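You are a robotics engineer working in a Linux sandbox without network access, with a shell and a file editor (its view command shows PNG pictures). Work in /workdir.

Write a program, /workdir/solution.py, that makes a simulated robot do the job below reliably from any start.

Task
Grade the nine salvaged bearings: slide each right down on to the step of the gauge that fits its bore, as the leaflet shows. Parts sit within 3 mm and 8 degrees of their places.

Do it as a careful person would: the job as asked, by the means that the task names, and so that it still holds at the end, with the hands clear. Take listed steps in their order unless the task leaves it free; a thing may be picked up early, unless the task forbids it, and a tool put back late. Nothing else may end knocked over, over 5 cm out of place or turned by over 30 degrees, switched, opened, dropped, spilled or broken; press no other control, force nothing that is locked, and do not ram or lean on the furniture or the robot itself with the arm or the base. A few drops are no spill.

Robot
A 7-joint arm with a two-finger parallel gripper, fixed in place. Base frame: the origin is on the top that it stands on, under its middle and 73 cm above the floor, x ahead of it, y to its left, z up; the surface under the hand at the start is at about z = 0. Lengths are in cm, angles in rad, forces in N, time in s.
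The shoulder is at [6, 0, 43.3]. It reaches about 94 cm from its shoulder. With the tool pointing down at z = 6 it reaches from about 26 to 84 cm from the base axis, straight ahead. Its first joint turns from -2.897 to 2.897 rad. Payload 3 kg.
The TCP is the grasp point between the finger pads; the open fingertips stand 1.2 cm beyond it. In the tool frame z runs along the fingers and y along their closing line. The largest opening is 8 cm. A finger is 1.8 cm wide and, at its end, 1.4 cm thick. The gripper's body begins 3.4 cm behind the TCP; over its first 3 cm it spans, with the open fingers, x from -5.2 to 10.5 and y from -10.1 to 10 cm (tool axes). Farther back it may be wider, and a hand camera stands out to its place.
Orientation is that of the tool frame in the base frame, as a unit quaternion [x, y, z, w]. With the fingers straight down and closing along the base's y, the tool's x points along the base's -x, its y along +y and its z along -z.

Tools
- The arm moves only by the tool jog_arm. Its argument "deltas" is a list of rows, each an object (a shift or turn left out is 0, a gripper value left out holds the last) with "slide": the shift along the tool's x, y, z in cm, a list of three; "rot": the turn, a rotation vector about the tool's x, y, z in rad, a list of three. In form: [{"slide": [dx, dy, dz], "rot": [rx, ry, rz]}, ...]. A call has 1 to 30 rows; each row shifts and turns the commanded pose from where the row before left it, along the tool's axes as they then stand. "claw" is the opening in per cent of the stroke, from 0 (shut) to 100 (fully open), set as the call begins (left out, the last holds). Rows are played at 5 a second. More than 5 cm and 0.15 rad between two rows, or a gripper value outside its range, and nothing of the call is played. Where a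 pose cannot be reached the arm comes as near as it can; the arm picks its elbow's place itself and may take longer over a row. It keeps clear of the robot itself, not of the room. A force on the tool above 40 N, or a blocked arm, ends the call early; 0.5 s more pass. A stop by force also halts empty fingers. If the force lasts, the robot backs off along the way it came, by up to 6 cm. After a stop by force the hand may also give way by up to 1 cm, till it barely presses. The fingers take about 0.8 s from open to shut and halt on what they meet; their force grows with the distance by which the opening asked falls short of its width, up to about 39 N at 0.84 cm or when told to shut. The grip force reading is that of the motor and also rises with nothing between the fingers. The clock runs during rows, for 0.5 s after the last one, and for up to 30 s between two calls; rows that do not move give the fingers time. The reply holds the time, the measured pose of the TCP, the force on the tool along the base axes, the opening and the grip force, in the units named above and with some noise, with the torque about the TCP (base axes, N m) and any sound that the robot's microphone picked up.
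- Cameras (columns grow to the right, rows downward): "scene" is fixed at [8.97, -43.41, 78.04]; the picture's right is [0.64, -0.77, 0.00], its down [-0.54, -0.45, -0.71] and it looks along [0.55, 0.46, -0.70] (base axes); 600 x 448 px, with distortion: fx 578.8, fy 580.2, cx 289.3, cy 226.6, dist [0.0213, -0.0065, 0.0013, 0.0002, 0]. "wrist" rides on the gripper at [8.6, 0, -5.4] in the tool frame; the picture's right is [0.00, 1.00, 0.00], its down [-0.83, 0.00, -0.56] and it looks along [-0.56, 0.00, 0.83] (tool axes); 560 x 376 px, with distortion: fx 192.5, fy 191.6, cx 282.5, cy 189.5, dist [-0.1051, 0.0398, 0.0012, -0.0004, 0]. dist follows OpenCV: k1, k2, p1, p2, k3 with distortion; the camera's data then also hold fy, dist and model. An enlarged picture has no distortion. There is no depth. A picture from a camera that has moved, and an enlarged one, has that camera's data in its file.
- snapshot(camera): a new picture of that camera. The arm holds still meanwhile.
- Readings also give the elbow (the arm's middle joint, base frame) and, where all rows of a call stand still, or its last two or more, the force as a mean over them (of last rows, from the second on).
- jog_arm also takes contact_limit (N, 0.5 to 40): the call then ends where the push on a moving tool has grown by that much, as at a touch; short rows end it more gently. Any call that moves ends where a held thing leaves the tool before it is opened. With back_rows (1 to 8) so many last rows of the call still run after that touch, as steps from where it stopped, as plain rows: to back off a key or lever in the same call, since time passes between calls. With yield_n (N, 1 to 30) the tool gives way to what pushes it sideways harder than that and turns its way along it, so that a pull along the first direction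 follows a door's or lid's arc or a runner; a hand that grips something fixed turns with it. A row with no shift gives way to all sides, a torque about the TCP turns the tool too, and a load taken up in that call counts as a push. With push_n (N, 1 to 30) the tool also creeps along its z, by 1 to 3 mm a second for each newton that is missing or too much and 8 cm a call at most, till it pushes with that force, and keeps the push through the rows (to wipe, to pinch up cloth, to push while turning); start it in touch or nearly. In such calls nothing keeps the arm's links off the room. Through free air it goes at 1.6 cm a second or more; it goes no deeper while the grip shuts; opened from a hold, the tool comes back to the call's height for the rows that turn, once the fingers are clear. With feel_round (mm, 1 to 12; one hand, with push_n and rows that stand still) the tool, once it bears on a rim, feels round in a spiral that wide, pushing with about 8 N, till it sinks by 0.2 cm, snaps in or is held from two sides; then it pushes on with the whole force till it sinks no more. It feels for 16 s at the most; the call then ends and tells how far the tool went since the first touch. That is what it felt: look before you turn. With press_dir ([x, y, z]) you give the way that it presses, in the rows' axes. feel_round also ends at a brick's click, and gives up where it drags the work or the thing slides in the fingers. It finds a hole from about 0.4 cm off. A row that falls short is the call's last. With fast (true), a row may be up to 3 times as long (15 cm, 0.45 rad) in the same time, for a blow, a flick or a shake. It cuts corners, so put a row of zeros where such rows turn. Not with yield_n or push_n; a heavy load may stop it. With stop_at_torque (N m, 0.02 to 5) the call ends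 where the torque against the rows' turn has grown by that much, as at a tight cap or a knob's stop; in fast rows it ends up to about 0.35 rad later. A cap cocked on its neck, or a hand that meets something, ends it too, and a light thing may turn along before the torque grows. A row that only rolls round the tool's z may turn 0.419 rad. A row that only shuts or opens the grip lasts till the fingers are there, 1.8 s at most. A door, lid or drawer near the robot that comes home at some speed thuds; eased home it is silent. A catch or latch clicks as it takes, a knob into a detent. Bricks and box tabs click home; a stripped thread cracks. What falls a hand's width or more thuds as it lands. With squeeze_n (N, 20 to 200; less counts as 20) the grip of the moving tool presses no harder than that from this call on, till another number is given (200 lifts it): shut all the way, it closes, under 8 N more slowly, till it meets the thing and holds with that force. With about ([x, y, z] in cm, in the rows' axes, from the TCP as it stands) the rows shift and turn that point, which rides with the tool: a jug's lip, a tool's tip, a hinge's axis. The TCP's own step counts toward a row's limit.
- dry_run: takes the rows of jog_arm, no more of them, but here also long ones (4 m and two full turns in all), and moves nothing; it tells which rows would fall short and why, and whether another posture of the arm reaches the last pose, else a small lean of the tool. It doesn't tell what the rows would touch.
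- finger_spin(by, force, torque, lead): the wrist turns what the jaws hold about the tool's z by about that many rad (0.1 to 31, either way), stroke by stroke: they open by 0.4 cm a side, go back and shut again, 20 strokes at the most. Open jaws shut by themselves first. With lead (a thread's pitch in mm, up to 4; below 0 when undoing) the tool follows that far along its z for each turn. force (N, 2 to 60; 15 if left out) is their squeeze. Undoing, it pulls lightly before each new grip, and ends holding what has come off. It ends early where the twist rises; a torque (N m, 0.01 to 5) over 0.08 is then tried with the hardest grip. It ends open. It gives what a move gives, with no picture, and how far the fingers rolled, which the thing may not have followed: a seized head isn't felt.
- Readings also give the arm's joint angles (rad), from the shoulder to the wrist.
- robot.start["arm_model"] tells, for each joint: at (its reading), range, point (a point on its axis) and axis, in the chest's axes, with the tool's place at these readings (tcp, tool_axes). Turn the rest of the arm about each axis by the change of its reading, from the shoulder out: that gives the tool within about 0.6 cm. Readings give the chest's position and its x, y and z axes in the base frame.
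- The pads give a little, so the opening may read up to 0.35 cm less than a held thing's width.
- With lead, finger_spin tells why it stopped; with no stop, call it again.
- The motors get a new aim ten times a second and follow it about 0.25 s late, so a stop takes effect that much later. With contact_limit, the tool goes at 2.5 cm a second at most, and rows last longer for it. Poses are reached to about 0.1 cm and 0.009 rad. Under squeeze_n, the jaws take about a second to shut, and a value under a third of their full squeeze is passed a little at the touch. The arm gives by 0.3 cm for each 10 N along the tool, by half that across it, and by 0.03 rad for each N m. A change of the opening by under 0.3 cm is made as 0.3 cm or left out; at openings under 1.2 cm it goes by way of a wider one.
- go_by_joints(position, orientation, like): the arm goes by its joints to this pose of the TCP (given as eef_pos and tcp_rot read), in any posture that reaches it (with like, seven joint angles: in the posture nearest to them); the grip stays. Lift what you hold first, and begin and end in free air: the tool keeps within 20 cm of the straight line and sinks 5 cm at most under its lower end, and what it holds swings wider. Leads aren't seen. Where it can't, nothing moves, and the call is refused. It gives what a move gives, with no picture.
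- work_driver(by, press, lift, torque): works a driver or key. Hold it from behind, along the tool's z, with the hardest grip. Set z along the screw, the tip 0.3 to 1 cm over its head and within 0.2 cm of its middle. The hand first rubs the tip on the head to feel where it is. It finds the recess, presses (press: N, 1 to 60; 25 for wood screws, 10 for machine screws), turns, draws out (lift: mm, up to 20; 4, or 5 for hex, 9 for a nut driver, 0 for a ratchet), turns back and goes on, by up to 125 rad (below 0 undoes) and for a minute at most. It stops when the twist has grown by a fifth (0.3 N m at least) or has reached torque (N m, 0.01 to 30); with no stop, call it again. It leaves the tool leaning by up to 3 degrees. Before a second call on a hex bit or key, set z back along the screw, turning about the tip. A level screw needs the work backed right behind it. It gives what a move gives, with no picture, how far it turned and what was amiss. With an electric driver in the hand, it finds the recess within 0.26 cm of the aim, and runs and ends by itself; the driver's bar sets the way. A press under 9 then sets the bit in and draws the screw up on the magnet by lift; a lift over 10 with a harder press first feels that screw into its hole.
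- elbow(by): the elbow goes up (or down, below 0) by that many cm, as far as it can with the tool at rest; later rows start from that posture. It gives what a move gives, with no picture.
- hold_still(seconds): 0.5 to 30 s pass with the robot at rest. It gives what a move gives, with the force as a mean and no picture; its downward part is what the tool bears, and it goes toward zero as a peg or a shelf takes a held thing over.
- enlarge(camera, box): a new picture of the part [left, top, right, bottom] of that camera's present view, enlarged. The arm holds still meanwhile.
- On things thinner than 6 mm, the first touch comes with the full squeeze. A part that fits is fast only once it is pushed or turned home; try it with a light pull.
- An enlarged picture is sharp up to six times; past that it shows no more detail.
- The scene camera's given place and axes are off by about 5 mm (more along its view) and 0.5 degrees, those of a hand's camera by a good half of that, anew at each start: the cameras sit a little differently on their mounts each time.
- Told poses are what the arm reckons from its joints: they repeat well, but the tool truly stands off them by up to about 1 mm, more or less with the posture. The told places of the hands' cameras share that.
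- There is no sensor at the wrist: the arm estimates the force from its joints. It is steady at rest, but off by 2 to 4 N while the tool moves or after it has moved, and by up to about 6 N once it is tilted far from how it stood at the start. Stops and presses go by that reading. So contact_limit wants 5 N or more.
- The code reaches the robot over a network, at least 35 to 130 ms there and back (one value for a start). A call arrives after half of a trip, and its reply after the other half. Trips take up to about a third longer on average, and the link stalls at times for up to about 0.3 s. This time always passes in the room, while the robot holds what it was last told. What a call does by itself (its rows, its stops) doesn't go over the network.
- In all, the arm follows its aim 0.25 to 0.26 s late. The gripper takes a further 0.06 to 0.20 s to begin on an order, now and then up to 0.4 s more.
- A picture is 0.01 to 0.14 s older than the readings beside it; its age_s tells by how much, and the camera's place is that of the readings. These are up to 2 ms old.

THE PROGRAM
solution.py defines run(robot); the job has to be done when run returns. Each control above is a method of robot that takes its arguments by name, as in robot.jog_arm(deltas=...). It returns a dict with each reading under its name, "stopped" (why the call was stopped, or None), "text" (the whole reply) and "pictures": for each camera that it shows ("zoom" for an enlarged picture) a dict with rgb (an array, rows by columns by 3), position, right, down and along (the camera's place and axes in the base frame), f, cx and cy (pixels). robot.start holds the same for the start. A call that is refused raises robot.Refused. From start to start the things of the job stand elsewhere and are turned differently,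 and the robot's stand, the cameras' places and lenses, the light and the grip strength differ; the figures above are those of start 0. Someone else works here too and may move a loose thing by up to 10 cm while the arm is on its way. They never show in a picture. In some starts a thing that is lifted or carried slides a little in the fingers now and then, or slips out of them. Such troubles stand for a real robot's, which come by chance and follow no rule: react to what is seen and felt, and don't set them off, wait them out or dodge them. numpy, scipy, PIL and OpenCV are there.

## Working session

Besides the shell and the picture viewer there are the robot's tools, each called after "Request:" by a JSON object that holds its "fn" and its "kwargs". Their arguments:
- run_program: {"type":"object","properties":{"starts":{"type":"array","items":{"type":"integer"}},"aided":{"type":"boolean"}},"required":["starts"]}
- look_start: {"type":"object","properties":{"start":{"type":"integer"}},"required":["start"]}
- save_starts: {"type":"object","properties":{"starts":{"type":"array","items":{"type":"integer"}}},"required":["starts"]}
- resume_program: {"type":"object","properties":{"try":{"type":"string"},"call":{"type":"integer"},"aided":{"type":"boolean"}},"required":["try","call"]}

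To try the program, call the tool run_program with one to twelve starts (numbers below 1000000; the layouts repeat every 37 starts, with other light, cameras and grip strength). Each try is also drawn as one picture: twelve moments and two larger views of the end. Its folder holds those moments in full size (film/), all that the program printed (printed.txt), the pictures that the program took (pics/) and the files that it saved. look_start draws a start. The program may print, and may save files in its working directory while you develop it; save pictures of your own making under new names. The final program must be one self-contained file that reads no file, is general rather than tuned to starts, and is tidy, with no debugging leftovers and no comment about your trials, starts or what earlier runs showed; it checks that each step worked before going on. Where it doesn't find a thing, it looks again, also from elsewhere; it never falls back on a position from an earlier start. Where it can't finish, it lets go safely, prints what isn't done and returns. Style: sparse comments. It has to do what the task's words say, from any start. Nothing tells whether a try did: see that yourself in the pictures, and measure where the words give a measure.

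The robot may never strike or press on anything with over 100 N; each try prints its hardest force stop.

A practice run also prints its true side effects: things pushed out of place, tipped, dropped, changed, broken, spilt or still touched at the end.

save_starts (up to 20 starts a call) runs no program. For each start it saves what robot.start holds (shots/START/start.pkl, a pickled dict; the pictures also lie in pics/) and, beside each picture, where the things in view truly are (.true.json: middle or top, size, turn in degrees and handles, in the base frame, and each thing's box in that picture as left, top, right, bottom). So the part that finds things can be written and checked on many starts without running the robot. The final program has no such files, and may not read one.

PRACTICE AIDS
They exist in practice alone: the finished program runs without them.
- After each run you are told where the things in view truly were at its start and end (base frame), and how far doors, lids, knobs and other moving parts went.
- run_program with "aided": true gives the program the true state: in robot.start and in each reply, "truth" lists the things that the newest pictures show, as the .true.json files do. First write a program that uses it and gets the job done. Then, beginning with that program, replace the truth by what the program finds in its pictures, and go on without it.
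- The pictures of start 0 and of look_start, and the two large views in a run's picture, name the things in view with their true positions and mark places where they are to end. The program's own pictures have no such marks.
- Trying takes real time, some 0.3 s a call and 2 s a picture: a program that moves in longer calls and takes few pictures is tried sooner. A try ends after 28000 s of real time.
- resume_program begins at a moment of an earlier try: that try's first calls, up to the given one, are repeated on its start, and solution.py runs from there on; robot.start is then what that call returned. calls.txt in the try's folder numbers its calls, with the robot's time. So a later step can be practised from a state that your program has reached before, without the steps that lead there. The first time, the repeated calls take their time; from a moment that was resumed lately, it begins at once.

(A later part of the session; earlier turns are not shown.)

View /workdir/dev/m.png

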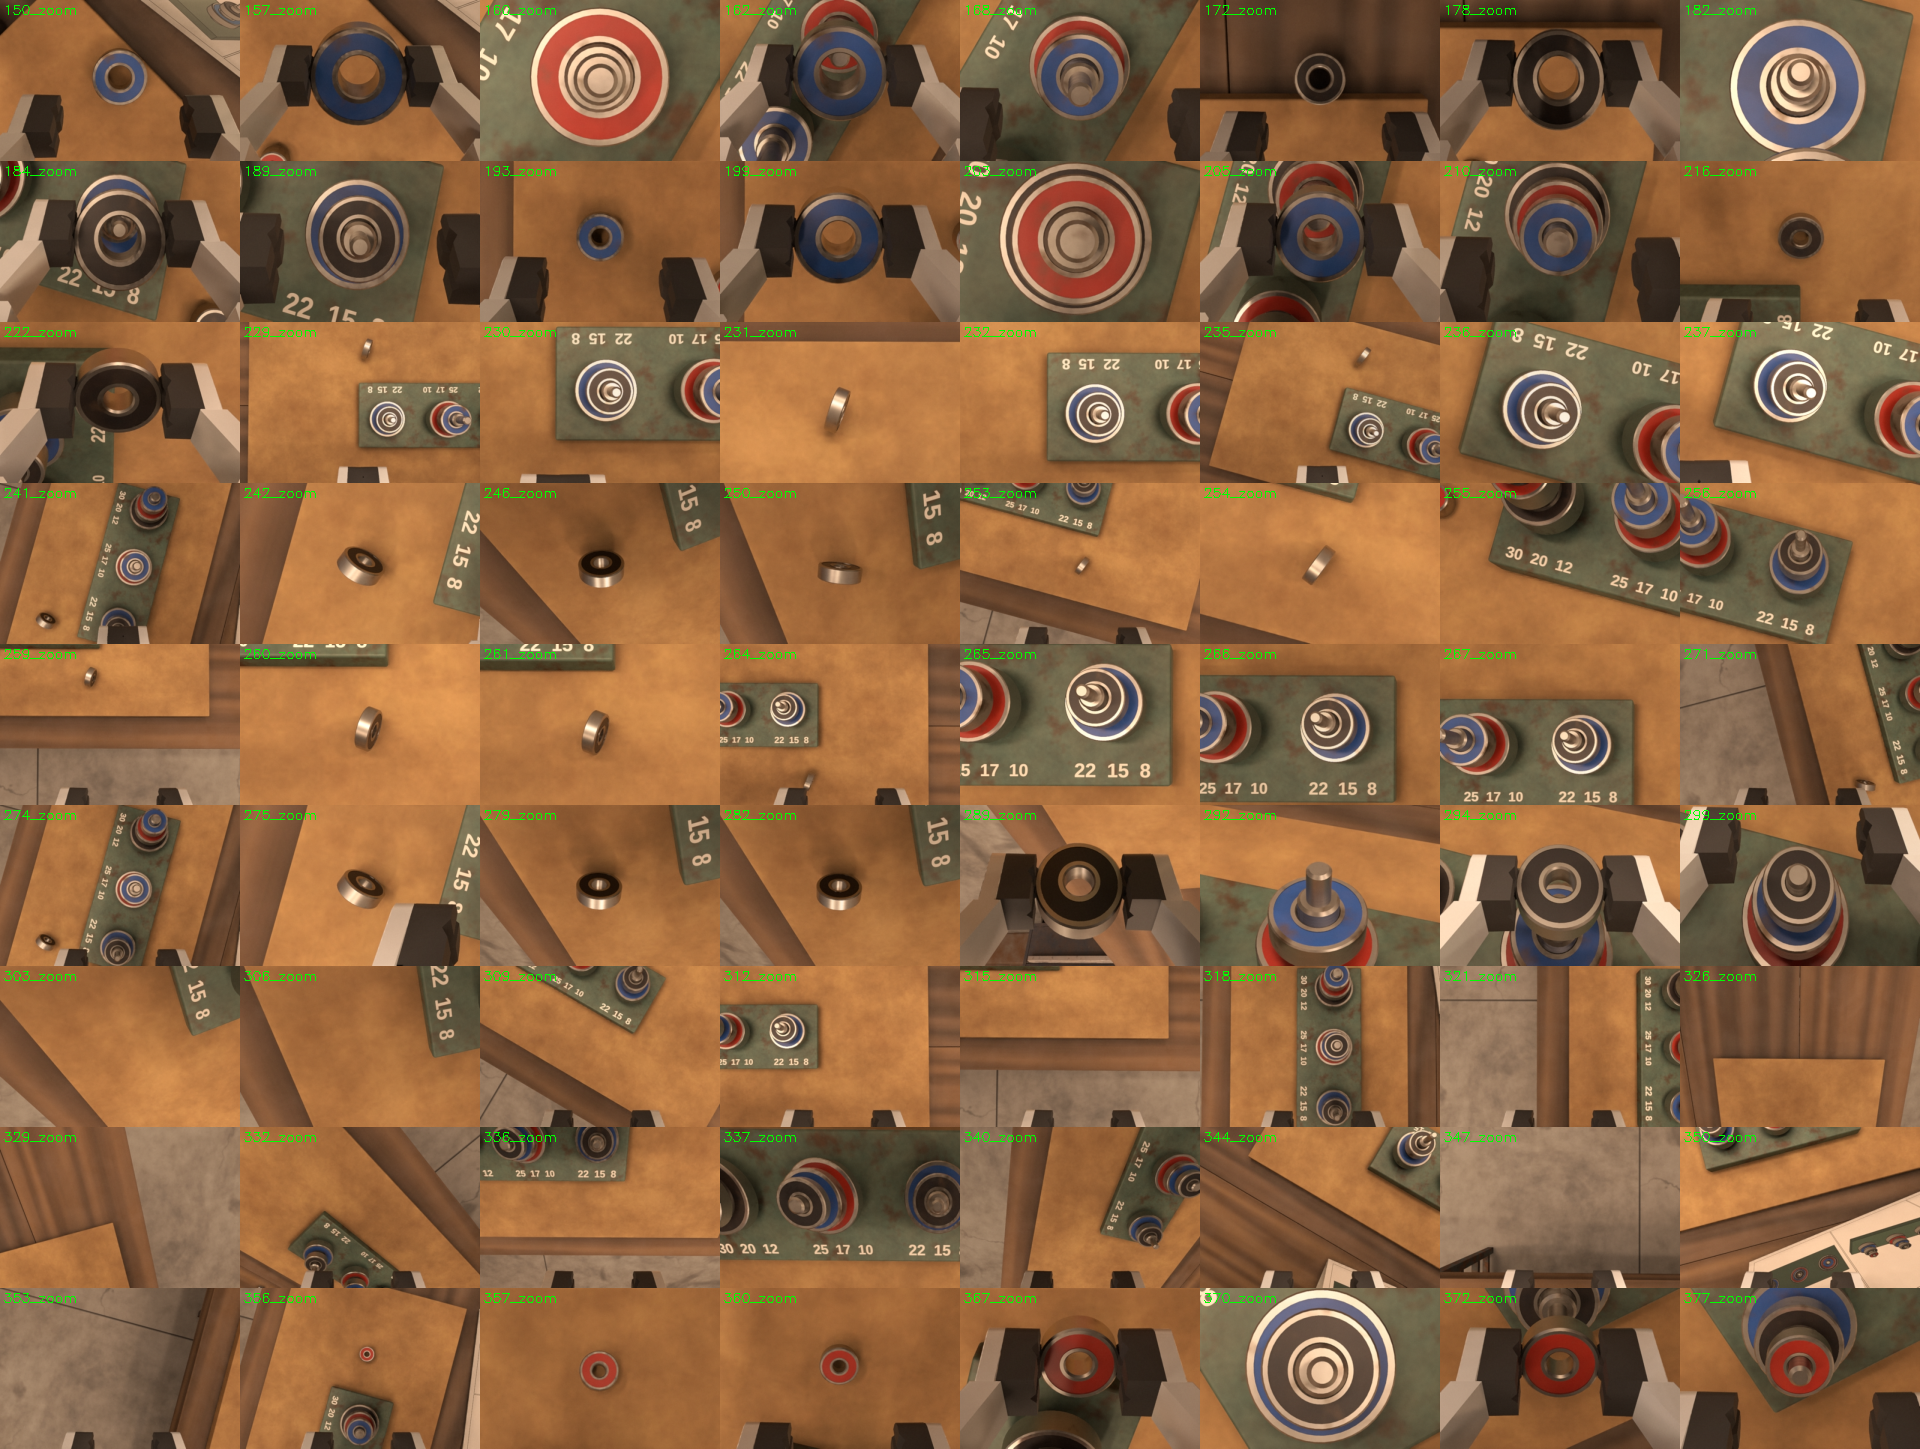

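Request:
{"fn": "run_program", "kwargs": {"starts": [220,221,222,223,224,225,226,227,228,229,230,231]}}

```text
start 220: the program ran to its end; ended at 436 s after 228 calls; force stops 0; side effects: none; picture: runs/065_start220/film.png
truly, at the start (base frame, cm): large black bearing middle [64.3, 41.5, 1.9], turned 128.0 degrees; medium red bearing middle [74.2, 38.5, 1.4], turned -15.0 degrees; small blue bearing middle [47.8, -4.8, 1.7], turned -29.0 degrees; large red bearing middle [34.0, -5.4, 2.0], turned -18.0 degrees; medium blue bearing middle [35.0, 6.0, 1.8], turned -135.0 degrees; small black bearing middle [64.1, 31.3, 1.7], turned 46.0 degrees; large blue bearing middle [73.3, 22.0, 1.9], turned 173.0 degrees; medium black bearing middle [27.6, 7.3, 1.8], turned -93.0 degrees; small red bearing middle [41.1, 5.0, 1.6], turned -102.0 degrees
truly, at the end (base frame, cm): large black bearing middle [44.2, 11.7, 4.3], turned 146.0 degrees; medium red bearing middle [44.1, 11.7, 6.2], turned -132.0 degrees; small blue bearing middle [44.2, 11.7, 8.0], turned -15.0 degrees; large red bearing middle [50.2, 17.7, 4.4], turned 12.0 degrees; medium blue bearing middle [50.2, 17.7, 6.4], turned -105.0 degrees; small black bearing middle [50.2, 17.7, 8.2], turned 29.0 degrees; large blue bearing middle [56.2, 23.7, 4.3], turned 98.0 degrees; medium black bearing middle [56.2, 23.7, 6.3], turned -77.0 degrees; small red bearing middle [56.2, 23.7, 7.9], turned 63.0 degrees; bearing gauge middle [50.5, 17.3, 5.3], turned 45.0 degrees; bearing board middle [51.6, 16.3, 0.6], turned 45.0 degrees; leaflet middle [32.9, 41.2, 13.3], turned 55.0 degrees
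medium red bearing: it slipped out of the fingers
All nine bearings are seated.

start 221: the program ran to its end; ended at 402 s after 212 calls; force stops 0; side effects: none; picture: runs/065_start221/film.png
truly, at the start (base frame, cm): large black bearing middle [72.4, 11.6, 1.9], turned -167.0 degrees; medium red bearing middle [86.9, -0.7, 0.6], turned -93.0 degrees; small blue bearing middle [32.5, -13.2, 1.7], turned 133.0 degrees; large red bearing middle [28.8, -5.4, 2.0], turned -101.0 degrees; medium blue bearing middle [34.3, 7.0, 1.8], turned -125.0 degrees; small black bearing middle [72.3, -3.3, 1.7], turned -134.0 degrees; large blue bearing middle [79.3, -11.3, 1.9], turned -94.0 degrees; medium black bearing middle [25.0, 4.0, 1.8], turned 84.0 degrees; small red bearing middle [35.0, -2.2, 1.6], turned 175.0 degrees; bearing gauge middle [53.0, 1.5, 5.3], turned 0.0 degrees; bearing board middle [53.0, 0.0, 0.6], turned 0.0 degrees
truly, at the end (base frame, cm): large black bearing middle [44.5, 2.0, 4.3], turned 164.0 degrees; medium red bearing middle [44.5, 2.0, 6.2], turned 87.0 degrees; small blue bearing middle [44.5, 2.0, 8.0], turned 163.0 degrees; large red bearing middle [53.0, 2.0, 4.4], turned 5.0 degrees; medium blue bearing middle [53.0, 2.0, 6.4], turned -124.0 degrees; small black bearing middle [53.0, 2.0, 8.2], turned -134.0 degrees; large blue bearing middle [61.5, 2.0, 4.3], turned 162.0 degrees; medium black bearing middle [61.5, 2.0, 6.3], turned 69.0 degrees; small red bearing middle [61.5, 2.0, 7.9], turned -170.0 degrees; bearing gauge middle [53.0, 1.5, 5.3], turned 0.0 degrees; bearing board middle [53.0, 0.0, 0.6], turned 0.0 degrees; leaflet middle [47.3, 30.3, 13.3], turned -1.0 degrees
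All nine bearings are seated.

start 222: the program ran to its end; ended at 416 s after 213 calls; force stops 0; side effects: none; picture: runs/065_start222/film.png
truly, at the start (base frame, cm): large black bearing middle [79.2, 17.6, 1.9], turned 161.0 degrees; medium red bearing middle [84.5, 4.5, 1.8], turned 0.0 degrees; small blue bearing middle [41.2, -0.8, 1.7], turned 36.0 degrees; large red bearing middle [31.4, 1.4, 2.0], turned -26.0 degrees; medium blue bearing middle [40.3, 11.1, 1.8], turned 164.0 degrees; small black bearing middle [74.2, 2.1, 1.7], turned 151.0 degrees; large blue bearing middle [72.4, -8.2, 1.9], turned 20.0 degrees; medium black bearing middle [27.7, 12.0, 1.8], turned 75.0 degrees; small red bearing middle [40.5, 4.5, 1.6], turned 0.0 degrees; bearing gauge middle [58.0, 6.5, 5.3], turned 0.0 degrees; bearing board middle [58.0, 5.0, 0.6], turned 0.0 degrees
truly, at the end (base frame, cm): large black bearing middle [49.5, 7.0, 4.3], turned 167.0 degrees; medium red bearing middle [49.5, 7.0, 6.2], turned -165.0 degrees; small blue bearing middle [49.5, 7.0, 8.0], turned 111.0 degrees; large red bearing middle [58.0, 7.0, 4.4], turned 64.0 degrees; medium blue bearing middle [58.0, 7.0, 6.4], turned 164.0 degrees; small black bearing middle [58.0, 7.0, 8.2], turned 165.0 degrees; large blue bearing middle [66.5, 7.0, 4.3], turned 5.0 degrees; medium black bearing middle [66.5, 7.0, 6.3], turned 60.0 degrees; small red bearing middle [66.5, 7.0, 7.9], turned 106.0 degrees; bearing gauge middle [58.0, 6.5, 5.3], turned 0.0 degrees; bearing board middle [58.0, 5.0, 0.6], turned 0.0 degrees; leaflet middle [53.0, 34.2, 13.3], turned -6.0 degrees
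All nine bearings are seated.

start 223: the program ran to its end; ended at 429 s after 223 calls; force stops 0; side effects: none; picture: runs/065_start223/film.png
truly, at the start (base frame, cm): large black bearing middle [78.9, 17.3, 1.9], turned -77.0 degrees; medium red bearing middle [84.4, -2.8, 1.8], turned 21.0 degrees; small blue bearing middle [36.1, -10.3, 1.3], turned -169.0 degrees; large red bearing middle [28.3, -1.3, 2.0], turned -158.0 degrees; medium blue bearing middle [39.6, 10.1, 1.8], turned -23.0 degrees; small black bearing middle [76.7, 6.3, 1.7], turned 149.0 degrees; large blue bearing middle [75.3, -5.1, 1.9], turned 36.0 degrees; medium black bearing middle [29.6, 19.9, 1.6], turned -169.0 degrees; small red bearing middle [38.8, 1.3, 1.6], turned -155.0 degrees; bearing gauge middle [58.0, 6.5, 5.3], turned 0.0 degrees
truly, at the end (base frame, cm): large black bearing middle [49.5, 7.0, 4.3], turned -78.0 degrees; medium red bearing middle [49.5, 7.0, 6.2], turned -179.0 degrees; small blue bearing middle [49.5, 7.0, 8.0], turned -78.0 degrees; large red bearing middle [58.0, 7.0, 4.4], turned -131.0 degrees; medium blue bearing middle [58.0, 7.0, 6.4], turned -37.0 degrees; small black bearing middle [58.0, 7.0, 8.2], turned -136.0 degrees; large blue bearing middle [66.5, 7.0, 4.3], turned 79.0 degrees; medium black bearing middle [66.5, 7.0, 6.3], turned -151.0 degrees; small red bearing middle [66.5, 7.0, 7.9], turned -156.0 degrees; bearing gauge middle [58.0, 6.5, 5.3], turned 0.0 degrees; bearing board middle [58.0, 5.0, 0.6], turned 0.0 degrees; leaflet middle [57.8, 34.7, 13.3], turned 2.0 degrees
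All nine bearings are seated.

start 224: the program ran to its end; ended at 411 s after 213 calls; force stops 0; side effects: none; picture: runs/065_start224/film.png
truly, at the start (base frame, cm): large black bearing middle [82.0, 18.0, 1.9], turned 0.0 degrees; medium red bearing middle [86.7, 7.3, 1.8], turned -107.0 degrees; small blue bearing middle [41.6, -2.8, 1.7], turned -88.0 degrees; large red bearing middle [30.0, 16.1, 1.4], turned 76.0 degrees; medium blue bearing middle [41.5, 19.9, 1.8], turned 17.0 degrees; small black bearing middle [81.0, 9.0, 1.7], turned 0.0 degrees; large blue bearing middle [78.3, -5.2, 1.7], turned -138.0 degrees; medium black bearing middle [30.7, 24.0, 0.6], turned -143.0 degrees; small red bearing middle [38.1, 5.2, 1.6], turned 36.0 degrees; bearing gauge middle [63.0, 11.5, 5.3], turned 0.0 degrees; bearing board middle [63.0, 10.0, 0.6], turned 0.0 degrees
truly, at the end (base frame, cm): large black bearing middle [54.5, 12.0, 4.3], turned 150.0 degrees; medium red bearing middle [54.5, 12.0, 6.2], turned 88.0 degrees; small blue bearing middle [54.5, 12.0, 8.0], turned -73.0 degrees; large red bearing middle [63.0, 12.0, 4.4], turned 151.0 degrees; medium blue bearing middle [63.0, 12.0, 6.4], turned 17.0 degrees; small black bearing middle [63.0, 12.0, 8.2], turned -165.0 degrees; large blue bearing middle [71.5, 12.0, 4.3], turned -150.0 degrees; medium black bearing middle [71.5, 12.0, 6.3], turned 157.0 degrees; small red bearing middle [71.5, 12.0, 7.9], turned 96.0 degrees; bearing gauge middle [63.0, 11.5, 5.3], turned 0.0 degrees; bearing board middle [63.0, 10.0, 0.6], turned 0.0 degrees; leaflet middle [69.7, 38.2, 13.3], turned -5.0 degrees
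All nine bearings are seated.

start 225: the program ran to its end; ended at 489 s after 243 calls; force stops 0; side effects: none; picture: runs/065_start225/film.png
truly, at the start (base frame, cm): large black bearing middle [43.3, 63.0, 1.9], turned -87.0 degrees; medium red bearing middle [54.4, 61.4, 1.8], turned 174.0 degrees; small blue bearing middle [22.5, 20.8, 1.7], turned -98.0 degrees; large red bearing middle [15.6, 22.6, 2.0], turned 45.0 degrees; medium blue bearing middle [18.0, 33.9, 1.8], turned 54.0 degrees; small black bearing middle [47.7, 50.2, 1.7], turned 137.0 degrees; large blue bearing middle [57.1, 44.9, 1.9], turned 112.0 degrees; medium black bearing middle [6.8, 24.4, 1.5], turned -19.0 degrees; small red bearing middle [21.9, 28.3, 1.6], turned 45.0 degrees; bearing gauge middle [32.9, 42.1, 5.3], turned 45.0 degrees; bearing board middle [33.9, 41.0, 0.6], turned 45.0 degrees; leaflet middle [12.6, 62.5, 13.3], turned 55.0 degrees
truly, at the end (base frame, cm): large black bearing middle [26.5, 36.4, 4.3], turned -117.0 degrees; medium red bearing middle [26.5, 36.4, 6.2], turned 9.0 degrees; small blue bearing middle [26.5, 36.4, 8.0], turned -83.0 degrees; large red bearing middle [32.5, 42.4, 4.4], turned 105.0 degrees; medium blue bearing middle [32.5, 42.4, 6.4], turned 53.0 degrees; small black bearing middle [32.5, 42.5, 8.2], turned 138.0 degrees; large blue bearing middle [38.5, 48.4, 4.3], turned 82.0 degrees; medium black bearing middle [38.5, 48.5, 6.3], turned 6.0 degrees; small red bearing middle [38.6, 48.4, 7.9], turned 0.0 degrees; bearing gauge middle [32.9, 42.1, 5.3], turned 45.0 degrees; bearing board middle [33.9, 41.0, 0.6], turned 45.0 degrees; leaflet middle [12.6, 62.5, 13.3], turned 55.0 degrees
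medium black bearing: it has to be laid flat first
medium black bearing: the fingers did not close on it
All nine bearings are seated.

start 226: the program ran to its end; ended at 400 s after 210 calls; force stops 0; side effects: none; picture: runs/065_start226/film.png
truly, at the start (base frame, cm): large black bearing middle [72.7, 10.8, 1.9], turned -121.0 degrees; medium red bearing middle [77.8, 1.0, 1.8], turned -9.0 degrees; small blue bearing middle [36.4, -5.3, 1.7], turned 21.0 degrees; large red bearing middle [25.8, -0.5, 2.0], turned -10.0 degrees; medium blue bearing middle [37.2, 12.6, 1.8], turned -55.0 degrees; small black bearing middle [70.3, 0.2, 1.7], turned 27.0 degrees; large blue bearing middle [67.8, -15.0, 1.8], turned -29.0 degrees; medium black bearing middle [21.1, 8.9, 1.2], turned -90.0 degrees; small red bearing middle [35.7, 2.5, 1.6], turned -124.0 degrees; leaflet middle [62.3, 30.3, 13.3], turned 1.0 degrees; bearing gauge middle [53.0, 1.5, 5.3], turned 0.0 degrees; bearing board middle [53.0, 0.0, 0.6], turned 0.0 degrees
truly, at the end (base frame, cm): large black bearing middle [44.5, 2.0, 4.3], turned -150.0 degrees; medium red bearing middle [44.5, 2.0, 6.2], turned -84.0 degrees; small blue bearing middle [44.5, 2.0, 8.0], turned 6.0 degrees; large red bearing middle [53.0, 2.0, 4.4], turned -41.0 degrees; medium blue bearing middle [53.0, 2.0, 6.4], turned -101.0 degrees; small black bearing middle [53.0, 2.0, 8.2], turned 27.0 degrees; large blue bearing middle [61.5, 2.0, 4.3], turned -123.0 degrees; medium black bearing middle [61.5, 2.0, 6.3], turned -45.0 degrees; small red bearing middle [61.5, 2.0, 7.9], turned 132.0 degrees; bearing gauge middle [53.0, 1.5, 5.3], turned 0.0 degrees; bearing board middle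 [53.0, 0.0, 0.6], turned 0.0 degrees; leaflet middle [62.3, 30.3, 13.3], turned 1.0 degrees
All nine bearings are seated.

start 227: the program ran to its end; ended at 390 s after 207 calls; force stops 0; side effects: none; picture: runs/065_start227/film.png
truly, at the start (base frame, cm): large black bearing middle [77.0, 15.4, 1.9], turned -4.0 degrees; medium red bearing middle [85.6, 2.1, 1.8], turned -56.0 degrees; small blue bearing middle [43.1, -8.5, 1.7], turned 26.0 degrees; large red bearing middle [36.1, -1.7, 2.0], turned -166.0 degrees; medium blue bearing middle [38.7, 17.9, 1.8], turned 80.0 degrees; small black bearing middle [79.4, 6.4, 1.7], turned 175.0 degrees; large blue bearing middle [74.0, -8.7, 1.9], turned 96.0 degrees; medium black bearing middle [31.1, 17.5, 1.8], turned -86.0 degrees; small red bearing middle [41.7, 8.0, 1.6], turned 2.0 degrees; leaflet middle [65.5, 35.2, 13.3], turned 7.0 degrees; bearing gauge middle [58.0, 6.5, 5.3], turned 0.0 degrees; bearing board middle [58.0, 5.0, 0.6], turned 0.0 degrees
truly, at the end (base frame, cm): large black bearing middle [49.5, 7.0, 4.3], turned -79.0 degrees; medium red bearing middle [49.5, 7.0, 6.2], turned 139.0 degrees; small blue bearing middle [49.5, 7.0, 8.0], turned 56.0 degrees; large red bearing middle [58.0, 7.0, 4.4], turned -77.0 degrees; medium blue bearing middle [58.0, 7.0, 6.4], turned 65.0 degrees; small black bearing middle [58.0, 7.0, 8.2], turned -95.0 degrees; large blue bearing middle [66.5, 7.0, 4.3], turned 81.0 degrees; medium black bearing middle [66.5, 7.0, 6.3], turned -116.0 degrees; small red bearing middle [66.5, 6.9, 7.9], turned -133.0 degrees; bearing gauge middle [58.0, 6.5, 5.3], turned 0.0 degrees; bearing board middle [58.0, 5.0, 0.6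], turned 0.0 degrees; leaflet middle [65.5, 35.2, 13.3], turned 7.0 degrees
All nine bearings are seated.

start 228: the program ran to its end; ended at 416 s after 226 calls; force stops 0; side effects: none; picture: runs/065_start228/film.png
truly, at the start (base frame, cm): large black bearing middle [67.2, -41.7, 1.9], turned -45.0 degrees; medium red bearing middle [71.9, -49.7, 1.8], turned 92.0 degrees; small blue bearing middle [25.7, -21.9, 1.7], turned -109.0 degrees; large red bearing middle [29.7, -15.6, 2.0], turned -45.0 degrees; medium blue bearing middle [41.0, -11.9, 1.8], turned -134.0 degrees; small black bearing middle [60.9, -48.3, 1.7], turned -66.0 degrees; large blue bearing middle [55.9, -58.5, 1.9], turned -166.0 degrees; medium black bearing middle [33.7, -6.9, 1.8], turned -145.0 degrees; small red bearing middle [36.6, -23.3, 1.6], turned -94.0 degrees; bearing gauge middle [49.1, -32.9, 5.3], turned -45.0 degrees; bearing board middle [48.1, -33.9, 0.6], turned -45.0 degrees
truly, at the end (base frame, cm): large black bearing middle [43.5, -26.5, 4.3], turned -120.0 degrees; medium red bearing middle [43.5, -26.5, 6.2], turned -73.0 degrees; small blue bearing middle [43.5, -26.5, 8.0], turned -94.0 degrees; large red bearing middle [49.5, -32.5, 4.4], turned 32.0 degrees; medium blue bearing middle [49.5, -32.5, 6.4], turned -164.0 degrees; small black bearing middle [49.5, -32.6, 8.2], turned 22.0 degrees; large blue bearing middle [55.5, -38.6, 4.3], turned 134.0 degrees; medium black bearing middle [55.5, -38.5, 6.3], turned -127.0 degrees; small red bearing middle [55.5, -38.5, 7.9], turned -79.0 degrees; bearing gauge middle [49.1, -32.9, 5.3], turned -45.0 degrees; bearing board middle [48.1, -33.9, 0.6], turned -45.0 degrees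; leaflet middle [73.5, -18.9, 13.3], turned -42.0 degrees
All nine bearings are seated.

start 229: the program ran to its end; ended at 417 s after 211 calls; force stops 0; side effects: none; picture: runs/065_start229/film.png
truly, at the start (base frame, cm): large black bearing middle [43.6, 67.0, 1.9], turned 90.0 degrees; medium red bearing middle [56.6, 62.9, 1.8], turned 45.0 degrees; small blue bearing middle [31.1, 25.5, 1.7], turned 45.0 degrees; large red bearing middle [22.8, 26.2, 2.0], turned 131.0 degrees; medium blue bearing middle [21.8, 36.3, 1.8], turned 96.0 degrees; small black bearing middle [53.7, 57.1, 1.7], turned -7.0 degrees; large blue bearing middle [54.9, 48.0, 1.9], turned 66.0 degrees; medium black bearing middle [2.7, 31.3, 0.6], turned -138.0 degrees; small red bearing middle [25.4, 31.8, 1.6], turned 45.0 degrees; bearing gauge middle [36.4, 45.6, 5.3], turned 45.0 degrees; bearing board middle [37.5, 44.6, 0.6], turned 45.0 degrees; leaflet middle [15.9, 65.7, 13.3], turned 49.0 degrees
truly, at the end (base frame, cm): large black bearing middle [30.1, 39.9, 4.3], turned 0.0 degrees; medium red bearing middle [30.1, 40.0, 6.2], turned -120.0 degrees; small blue bearing middle [30.0, 40.0, 8.0], turned 60.0 degrees; large red bearing middle [36.0, 46.0, 4.4], turned 176.0 degrees; medium blue bearing middle [36.0, 46.0, 6.4], turned 80.0 degrees; small black bearing middle [36.0, 46.0, 8.2], turned 98.0 degrees; large blue bearing middle [42.1, 52.0, 4.3], turned 96.0 degrees; medium black bearing middle [42.1, 52.0, 6.3], turned -168.0 degrees; small red bearing middle [42.1, 52.0, 7.9], turned 45.0 degrees; bearing gauge middle [36.4, 45.6, 5.3], turned 45.0 degrees; bearing board middle [37.5, 44.6, 0.6], turned 45.0 degrees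; leaflet middle [15.9, 65.7, 13.3], turned 49.0 degrees
All nine bearings are seated.

start 230: the program ran to its end; ended at 408 s after 213 calls; force stops 0; side effects: none; picture: runs/065_start230/film.png
truly, at the start (base frame, cm): large black bearing middle [76.9, 12.6, 1.9], turned -108.0 degrees; medium red bearing middle [79.5, -6.5, 1.8], turned -136.0 degrees; small blue bearing middle [31.1, -13.1, 1.7], turned 177.0 degrees; large red bearing middle [24.2, -5.5, 2.0], turned 36.0 degrees; medium blue bearing middle [32.8, 13.1, 1.8], turned 111.0 degrees; small black bearing middle [73.2, 1.2, 1.7], turned -73.0 degrees; large blue bearing middle [68.4, -15.2, 1.7], turned 134.0 degrees; medium black bearing middle [21.8, 8.4, 1.4], turned -123.0 degrees; small red bearing middle [32.9, 1.0, 1.6], turned 40.0 degrees; bearing gauge middle [53.0, 1.5, 5.3], turned 0.0 degrees; leaflet middle [53.6, 30.6, 13.3], turned 2.0 degrees; bearing board middle [53.0, 0.0, 0.6], turned 0.0 degrees
truly, at the end (base frame, cm): large black bearing middle [44.5, 2.0, 4.3], turned -109.0 degrees; medium red bearing middle [44.5, 2.0, 6.2], turned 135.0 degrees; small blue bearing middle [44.5, 2.0, 8.0], turned -153.0 degrees; large red bearing middle [53.0, 2.0, 4.4], turned 141.0 degrees; medium blue bearing middle [53.0, 2.0, 6.4], turned 51.0 degrees; small black bearing middle [53.0, 2.0, 8.2], turned -88.0 degrees; large blue bearing middle [61.5, 2.0, 4.3], turned 42.0 degrees; medium black bearing middle [61.5, 2.0, 6.3], turned 158.0 degrees; small red bearing middle [61.5, 2.0, 7.9], turned 40.0 degrees; bearing gauge middle [53.0, 1.5, 5.3], turned 0.0 degrees; bearing board middle [53.0, 0.0, 0.6], turned 0.0 degrees; leaflet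 middle [53.6, 30.6, 13.3], turned 2.0 degrees
All nine bearings are seated.

start 231: the program ran to its end; ended at 392 s after 209 calls; force stops 0; side effects: none; picture: runs/065_start231/film.png
truly, at the start (base frame, cm): large black bearing middle [53.3, -46.1, 1.9], turned 70.0 degrees; medium red bearing middle [49.1, -55.1, 1.8], turned 160.0 degrees; small blue bearing middle [13.4, -29.8, 1.7], turned -146.0 degrees; large red bearing middle [9.6, -21.4, 2.0], turned -176.0 degrees; medium blue bearing middle [24.5, -19.4, 1.8], turned -98.0 degrees; small black bearing middle [40.4, -51.8, 1.7], turned 95.0 degrees; large blue bearing middle [38.0, -63.8, 1.9], turned 116.0 degrees; medium black bearing middle [16.5, -11.6, 1.8], turned -9.0 degrees; small red bearing middle [19.0, -23.5, 1.6], turned -79.0 degrees; leaflet middle [52.3, -15.7, 13.3], turned -39.0 degrees; bearing gauge middle [31.5, -36.4, 5.3], turned -45.0 degrees; bearing board middle [30.4, -37.5, 0.6], turned -45.0 degrees
truly, at the end (base frame, cm): large black bearing middle [25.8, -30.0, 4.3], turned -94.0 degrees; medium red bearing middle [25.8, -30.0, 6.2], turned 85.0 degrees; small blue bearing middle [25.8, -30.0, 8.0], turned -101.0 degrees; large red bearing middle [31.8, -36.0, 4.4], turned -146.0 degrees; medium blue bearing middle [31.9, -36.0, 6.4], turned -113.0 degrees; small black bearing middle [31.8, -36.1, 8.2], turned 95.0 degrees; large blue bearing middle [37.8, -42.0, 4.3], turned 41.0 degrees; medium black bearing middle [37.8, -42.1, 6.3], turned -39.0 degrees; small red bearing middle [37.8, -42.1, 7.9], turned 11.0 degrees; bearing gauge middle [31.5, -36.4, 5.3], turned -45.0 degrees; bearing board middle [30.4, -37.5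, 0.6], turned -45.0 degrees; leaflet middle [52.6, -15.4, 13.3], turned -38.0 degrees
All nine bearings are seated.
```

```bash
cd /workdir; ls; diff -q solution.py dev/solution_clean_064.py && echo same; wc -l solution.py; python3 -m py_compile solution.py && echo ok; ls runs | tail -15; ls runs/065_start231; cat runs/065_start231/printed.txt | head -60; grep -nE "open\(|pickle|truth|imwrite|\.save\(" solution.py
```

```text
dev
dev_bak1
dev_bak2
dev_bak3
dev_bak4
dev_bak5
dev_bak6
dev_bak7
pics
runs
shots
solution.py
start0
survey.py
same
1416 solution.py
ok
064_start217
064_start218
064_start219
065_start220
065_start221
065_start222
065_start223
065_start224
065_start225
065_start226
065_start227
065_start228
065_start229
065_start230
065_start231
calls.txt
film
film.png
pics
printed.txt
solution.py
All nine bearings are seated.
```

```bash
cd /workdir; sed -n 1,330p solution.py
```

```text
"""Grade nine bearings on the stepped gauge: large ones first, then medium, then small."""
import heapq
from collections import namedtuple
from contextlib import suppress
from functools import cache, partial
from itertools import islice, product

import cv2
import numpy as np
from scipy.optimize import least_squares
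from scipy.spatial.transform import Rotation

Kind = namedtuple('Kind', 'name colour post step bore outer width')
Ring = namedtuple('Ring', 'kind top normal score')
Pose = namedtuple('Pose', 'position axes')
Plan = namedtuple('Plan', 'cost option joints poses')

# In the leaflet's order; bore and outer are radii (cm).
KINDS = [
    Kind('large black', 'black', 0, 1, 1.50, 2.75, 1.3),
    Kind('large red', 'red', 1, 1, 1.25, 2.60, 1.5),
    Kind('large blue', 'blue', 2, 1, 1.10, 2.50, 1.4),
    Kind('medium red', 'red', 0, 2, 1.00, 2.10, 1.2),
    Kind('medium blue', 'blue', 1, 2, 0.85, 2.00, 1.2),
    Kind('medium black', 'black', 2, 2, 0.75, 1.75, 1.1),
    Kind('small blue', 'blue', 0, 3, 0.60, 1.60, 1.0),
    Kind('small black', 'black', 1, 3, 0.50, 1.50, 0.9),
    Kind('small red', 'red', 2, 3, 0.40, 1.20, 0.8),
]
BOARD = np.array([30.5, 14.5, 1.2])  # half length, half width, top
PLATE = np.array([12.5, 5.0, 2.8])
POST_PLACES = np.array([[-8.5, 0.5, 0], [0, 0.5, 0], [8.5, 0.5, 0]])
# For each post: the collar, then its three steps.
STEP_TOPS = np.array([[3.6, 5.6, 7.5, 9.2], [3.6, 5.8, 7.7, 9.3], [3.6, 5.7, 7.5, 9.0]])
STEP_RADII = np.array([[1.8, 1.5, 1.0, 0.6], [1.55, 1.25, 0.85, 0.5], [1.4, 1.1, 0.75, 0.4]]) - 0.018
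CHAMFER = 0.12
LEAFLET_FACE = np.array([[-21, -9.65, 0], [21, -9.65, 0], [21, 5.4, 26.5], [-21, 5.4, 26.5]])

UP = np.array([0.0, 0.0, 1.0])
TOOL_DOWN = np.diag([-1.0, 1.0, -1.0])
# The wrist camera in the tool frame; the columns are its right, down and along.
CAMERA = Pose(np.array([8.62, 0, -5.4]), np.array([[0, -0.8269, -0.5623], [1, 0, 0], [0, -0.5623, 0.8269]]))

TOUCH = 10  # N
# Side to look at the gauge from (rad), and distance.
CALIBRATION_VIEWS = [(-1.57, 30), (-1.57, 16), (1.57, 16), (2.3, 23), (-0.9, 21), (1.0, 26), (-2.3, 19)]
# Offsets from the post's axis for the successive attempts to enter a step.
NUDGES = 0.08 * np.array([[0, 0, 0], [0, 0, 0], [-1, 0, 0], [1, 0, 0], [0, 1, 0], [0, -1, 0]])
SURE = 0.7  # score of a bearing that is seen well


class Retry(Exception):
    """A step did not work; look again and start it over."""


class Lost(Retry):
    """A bearing is nowhere to be seen."""


class Moved(Retry):
    """The gauge is not where it was measured."""


def unit(v):
    return v / np.maximum(np.linalg.norm(v, axis=-1, keepdims=True), 1e-9)


def turn(vector):
    return Rotation.from_rotvec(vector).as_matrix()


def rotvec(matrix):
    return Rotation.from_matrix(matrix).as_rotvec()


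def angle(a, b):
    return np.arccos(np.clip((unit(a) * unit(b)).sum(-1), -1, 1))


def tip_to(normal):
    """The smallest rotation that takes the z axis to the normal."""
    half = unit(normal + UP + [1e-7, 0, 0])
    return (2 * half[..., None] * half[..., None, :] - np.eye(3)) * [-1, -1, 1]


def hand_axes(heading, pitch):
    """Tool axes: pointing down, leant by pitch so that the camera rises, then turned about the vertical."""
    return turn(np.multiply.outer(heading, UP)) @ turn(np.multiply.outer(pitch, [0, 1, 0])) @ TOOL_DOWN


def heading_of(axes):
    return np.arctan2(-axes[..., 0, 1], axes[..., 1, 1])


def shifted(pose, shift):
    return Pose(pose.position + shift, pose.axes)


def middle_of(ring):
    return ring.top - ring.kind.width / 2 * ring.normal


def ring_in_base(ring, tool):
    return ring._replace(top=tool.position + tool.axes @ ring.top, normal=tool.axes @ ring.normal)


def ring_in_tool(ring, tool):
    return ring._replace(top=(ring.top - tool.position) @ tool.axes, normal=ring.normal @ tool.axes)


def placed(pose, points):
    """Points of a thing that stands at pose = (x, y, yaw), in the base frame."""
    return np.asarray(points, float) @ turn(pose[2] * UP).T + [pose[0], pose[1], 0]


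def local(pose, points):
    return (points - [pose[0], pose[1], 0]) @ turn(pose[2] * UP)


def spokes(count):
    a = np.linspace(0, 2 * np.pi, count, endpoint=False)
    return np.stack([np.cos(a), np.sin(a), 0 * a], 1)


def grid(*axes):
    return np.stack(np.meshgrid(*axes, indexing='ij'), -1).reshape(-1, len(axes))


def span(half, step):
    n = int(round(half / step))
    return np.arange(-n, n + 1) * step


def colour_cast(rgb):
    """The tint of the gripper's white body, which fills the bottom of the wrist camera's picture."""
    white = np.median(np.asarray(rgb)[-10:, 180:-180], axis=(0, 1)) + 1
    return white / white[1]


class Picture:
    def __init__(self, data, mount=np.zeros(6), offset=0, cast=1):
        self.data = data
        self.rgb = cv2.GaussianBlur((np.asarray(data['rgb']) / cast).astype(np.float32), (0, 0), 0.8)
        self.size = np.array(self.rgb.shape[1::-1])
        self.focal = np.array([data['f'], data.get('fy', data['f'])])
        self.centre = np.array([data['cx'], data['cy']])
        self.told_position = np.array(data['position'], float) - offset
        self.told_axes = turn(rotvec(np.stack([data['right'], data['down'], data['along']], 1)))
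        self.remount(mount)

    def remount(self, mount):
        self.position = self.told_position + self.told_axes @ mount[:3]
        self.axes = self.told_axes @ turn(mount[3:])

    def tool(self):
        axes = self.told_axes @ CAMERA.axes.T
        return Pose(self.told_position - axes @ CAMERA.position, axes)

    def project(self, points):
        rays = (points - self.position) @ self.axes
        xy = np.clip(rays[..., :2] / np.maximum(rays[..., 2:], 1e-6), -9, 9)
        if self.data.get('dist') is not None:
            k1, k2, p1, p2, k3 = self.data['dist']
            x, y = xy[..., 0], xy[..., 1]
            r = x * x + y * y
            gain = 1 + r * (k1 + r * (k2 + r * k3))
            xy = np.stack([x * gain + 2 * p1 * x * y + p2 * (r + 2 * x * x),
                           y * gain + 2 * p2 * x * y + p1 * (r + 2 * y * y)], -1)
        return xy * self.focal + self.centre

    def shows(self, pixels, border=3):
        return ((pixels >= border) & (pixels < self.size - 1 - border)).all(-1)

    def scale(self, point):
        return self.focal[0] / np.maximum((point - self.position) @ self.axes[:, 2], 1.0)

    def sample(self, pixels, image=None):
        pixels = pixels.astype(np.float32)
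        return cv2.remap(self.rgb if image is None else image, pixels[..., 0], pixels[..., 1],
                         cv2.INTER_LINEAR, borderMode=cv2.BORDER_REPLICATE)

    def across(self, points, tangents):
        pixels = self.project(points)
        along = unit(self.project(points + 0.01 * tangents) - pixels)
        return pixels, along[..., ::-1] * [1, -1]

    def edges(self, pixels, normals, reach):
        """Offset and strength of the best edge within reach along each normal."""
        steps = span(reach + 1, 0.5)
        line = self.sample(pixels[:, None] + steps[:, None] * normals[:, None])
        slope = np.linalg.norm(line[:, 2:] - line[:, :-2], axis=2)
        left, mid, right = slope[:, :-2], slope[:, 1:-1], slope[:, 2:]
        steps = steps[2:-2]
        merit = np.sqrt(mid) * ((mid >= left) & (mid > right)) * np.exp(-(steps / reach) ** 2)
        best = np.arange(len(pixels)), merit.argmax(1)
        bend = np.minimum(left[best] - 2 * mid[best] + right[best], -1e-6)
        offset = steps[best[1]] + np.clip(0.25 * (left[best] - right[best]) / bend, -0.5, 0.5)
        return offset, mid[best] * (merit[best] > 0) * self.shows(pixels)

    def edge_match(self, pixels, normals, width):
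        """How well each row of points lies on edges, from 0 to 1."""
        step = self.sample(pixels + width * normals) - self.sample(pixels - width * normals)
        return (np.sqrt(np.minimum(np.linalg.norm(step, axis=-1) / 80, 1)) * self.shows(pixels)).mean(-1)


def fit_edges(picture, model, guess, reaches, stiffness):
    """Fit parameters to the picture's edges. model(x) gives points and their tangents; the stiffness pulls x to 0."""
    x = np.array(guess, float)
    for reach in reaches:
        pixels, normals = picture.across(*model(x))
        offset, strength = picture.edges(pixels, normals, reach)
        moved = np.array([picture.project(model(x + d)[0]) for d in 1e-4 * np.eye(len(x))])
        effect = ((moved - pixels) * normals).sum(2) / 1e-4
        weight = 1.0 * (strength > 3.5)
        for _ in range(6):
            step = np.linalg.solve(effect * weight @ effect.T + stiffness, effect @ (weight * offset) - stiffness @ x)
            weight = (strength > 3.5) / np.hypot(1, (offset - step @ effect) / 0.4)
        x += step
    return x


def on_edges(picture, points, tangents):
    pixels, normals = picture.across(points, tangents)
    offset, strength = picture.edges(pixels, normals, 2.5)
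    return (strength > 3.5) * np.exp(-(offset / 0.9) ** 2)


def outline_pairs(corners, margin, count):
    """Points just inside and just outside a rectangle's sides."""
    inside, outside = [], []
    for i in range(4):
        a, b, c = corners[i], corners[(i + 1) % 4], corners[(i + 2) % 4]
        line = a + np.linspace(0.1, 0.9, count)[:, None] * (b - a)
        inside.append(line + margin * unit(c - b))
        outside.append(line - margin * unit(c - b))
    return np.concatenate(inside), np.concatenate(outside)


def rectangle(size):
    return size * np.array([[-1, -1, 1], [1, -1, 1], [1, 1, 1], [-1, 1, 1]])


def outline_scores(pictures, corners, contrast, poses, margin, count):
    points = np.concatenate(outline_pairs(corners, margin, count))
    scores = []
    for chunk in np.array_split(poses, len(poses) // 4000 + 1):
        world = points @ turn(chunk[:, 2:] * UP).transpose(0, 2, 1) + (chunk * [1, 1, 0])[:, None]
        total, seen = 0, 0
        for picture in pictures:
            pixels = picture.project(world)
            inside, outside = np.split(np.log(picture.sample(pixels) + 5), 2, axis=1)
            valid = np.logical_and(*np.split(picture.shows(pixels), 2, axis=1))
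            total = total + np.tanh(contrast(inside - outside)) * valid
            seen = seen + valid
        scores.append((total / np.maximum(seen, 1)).mean(1))
    return np.concatenate(scores)


def fit_outline(pictures, corners, contrast, poses, step, finest):
    """The pose of a flat rectangle, refined from the best of these, and its score."""
    scores = partial(outline_scores, pictures, corners, contrast)
    moves = grid(*[span(3, 1)] * 3) / [1, 1, np.abs(corners[:, 0]).max()]
    best = poses[scores(poses, step, 8).argsort()[-5:]]
    while step > finest:
        step /= 2
        best = np.array([tries[scores(tries, 1.5 * step, 16).argmax()] for tries in best[:, None] + step * moves])
    return max(zip(best, scores(best, 1.0, 16)), key=lambda fit: fit[1])


def green_on_orange(change):
    return np.minimum((change[..., 1] - change[..., 0]) / 0.2, -change[..., 0] / 0.3)


def orange_on_wood(change):
    return (change[..., 0] + change[..., 1] - change[..., 2]) / 0.4


def white_on_room(change):
    return np.minimum(change[..., 2], change[..., 1]) / 0.6


def find_plate(picture):
    poses = grid(span(90, 2), span(90, 2), np.radians(np.arange(0, 180, 10)))
    poses = poses[picture.shows(picture.project(poses * [1, 1, 0] + PLATE[2] * UP))]
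    poses = poses[np.abs(np.hypot(poses[:, 0], poses[:, 1]) - 55) < 35]
    if not len(poses):
        return None, 0.0
    return fit_outline([picture], rectangle(PLATE), green_on_orange, poses, 2.0, 0.2)


def find_leaflet(pictures, gauge):
    beside = grid(span(22, 2), np.arange(18, 44, 2.0), np.radians(span(30, 5)))
    poses = np.c_[placed(gauge, beside * [1, 1, 0])[:, :2], beside[:, 2] + gauge[2]]
    return fit_outline(pictures, LEAFLET_FACE, white_on_room, poses, 2.0, 0.15)


def find_board(pictures, gauge):
    poses = gauge + grid(span(10, 1), span(10, 1), np.radians(span(10, 2)))
    return fit_outline(pictures, rectangle(BOARD), orange_on_wood, poses, 1.0, 0.1)


def post_edges(post, foot, camera, load=0):
    """The chamfers' circles that the camera can see with so many bearings on the post, relative to its foot."""
    out = spokes(40)
    radii, tops = STEP_RADII[post], STEP_TOPS[post]
    eye = camera - foot
    points, tangents = [], []
    for step in range(max(load, 1), 4):
        flat = out * (radii[step] - CHAMFER) + tops[step] * UP
        rim = out * radii[step] + (tops[step] - CHAMFER) * UP
        facing = (unit(out + UP) * unit(eye - rim)).sum(1)
        for circle, seen in (flat, np.abs(facing - 0.1) > 0.15), (rim, facing > 0.25):
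            for above in range(step + 1, 4):
                for z in np.linspace(tops[above - 1], tops[above], 6):
                    crossing = circle + (eye - circle) * ((z - circle[0, 2]) / (eye[2] - circle[0, 2]))
                    seen = seen & (np.linalg.norm(crossing[:, :2], axis=1) > radii[above] + 0.03)
            points.append(circle[seen])
            tangents.append(np.cross(UP, out)[seen])
    return np.concatenate(points), np.concatenate(tangents)


def locate_post(picture, post, load, foot, search, depth):
    """The post's foot and the fit's score. It is sought so far across and along the line of sight."""
    points, tangents = post_edges(post, foot, picture.position, load)
    normals = picture.across(points + foot, tangents)[1]
    sight = tip_to(unit(picture.position - foot - 7 * UP))
    pixel = 1 / picture.scale(foot + 7 * UP)
    shifts = grid(span(search, 2 * pixel), span(search, 2 * pixel), span(depth, 0.3)) @ sight.T
    scores = [picture.edge_match(picture.project(points + foot + chunk[:, None]), normals, 1.2)
              for chunk in np.array_split(shifts, len(shifts) // 4000 + 1)]
```

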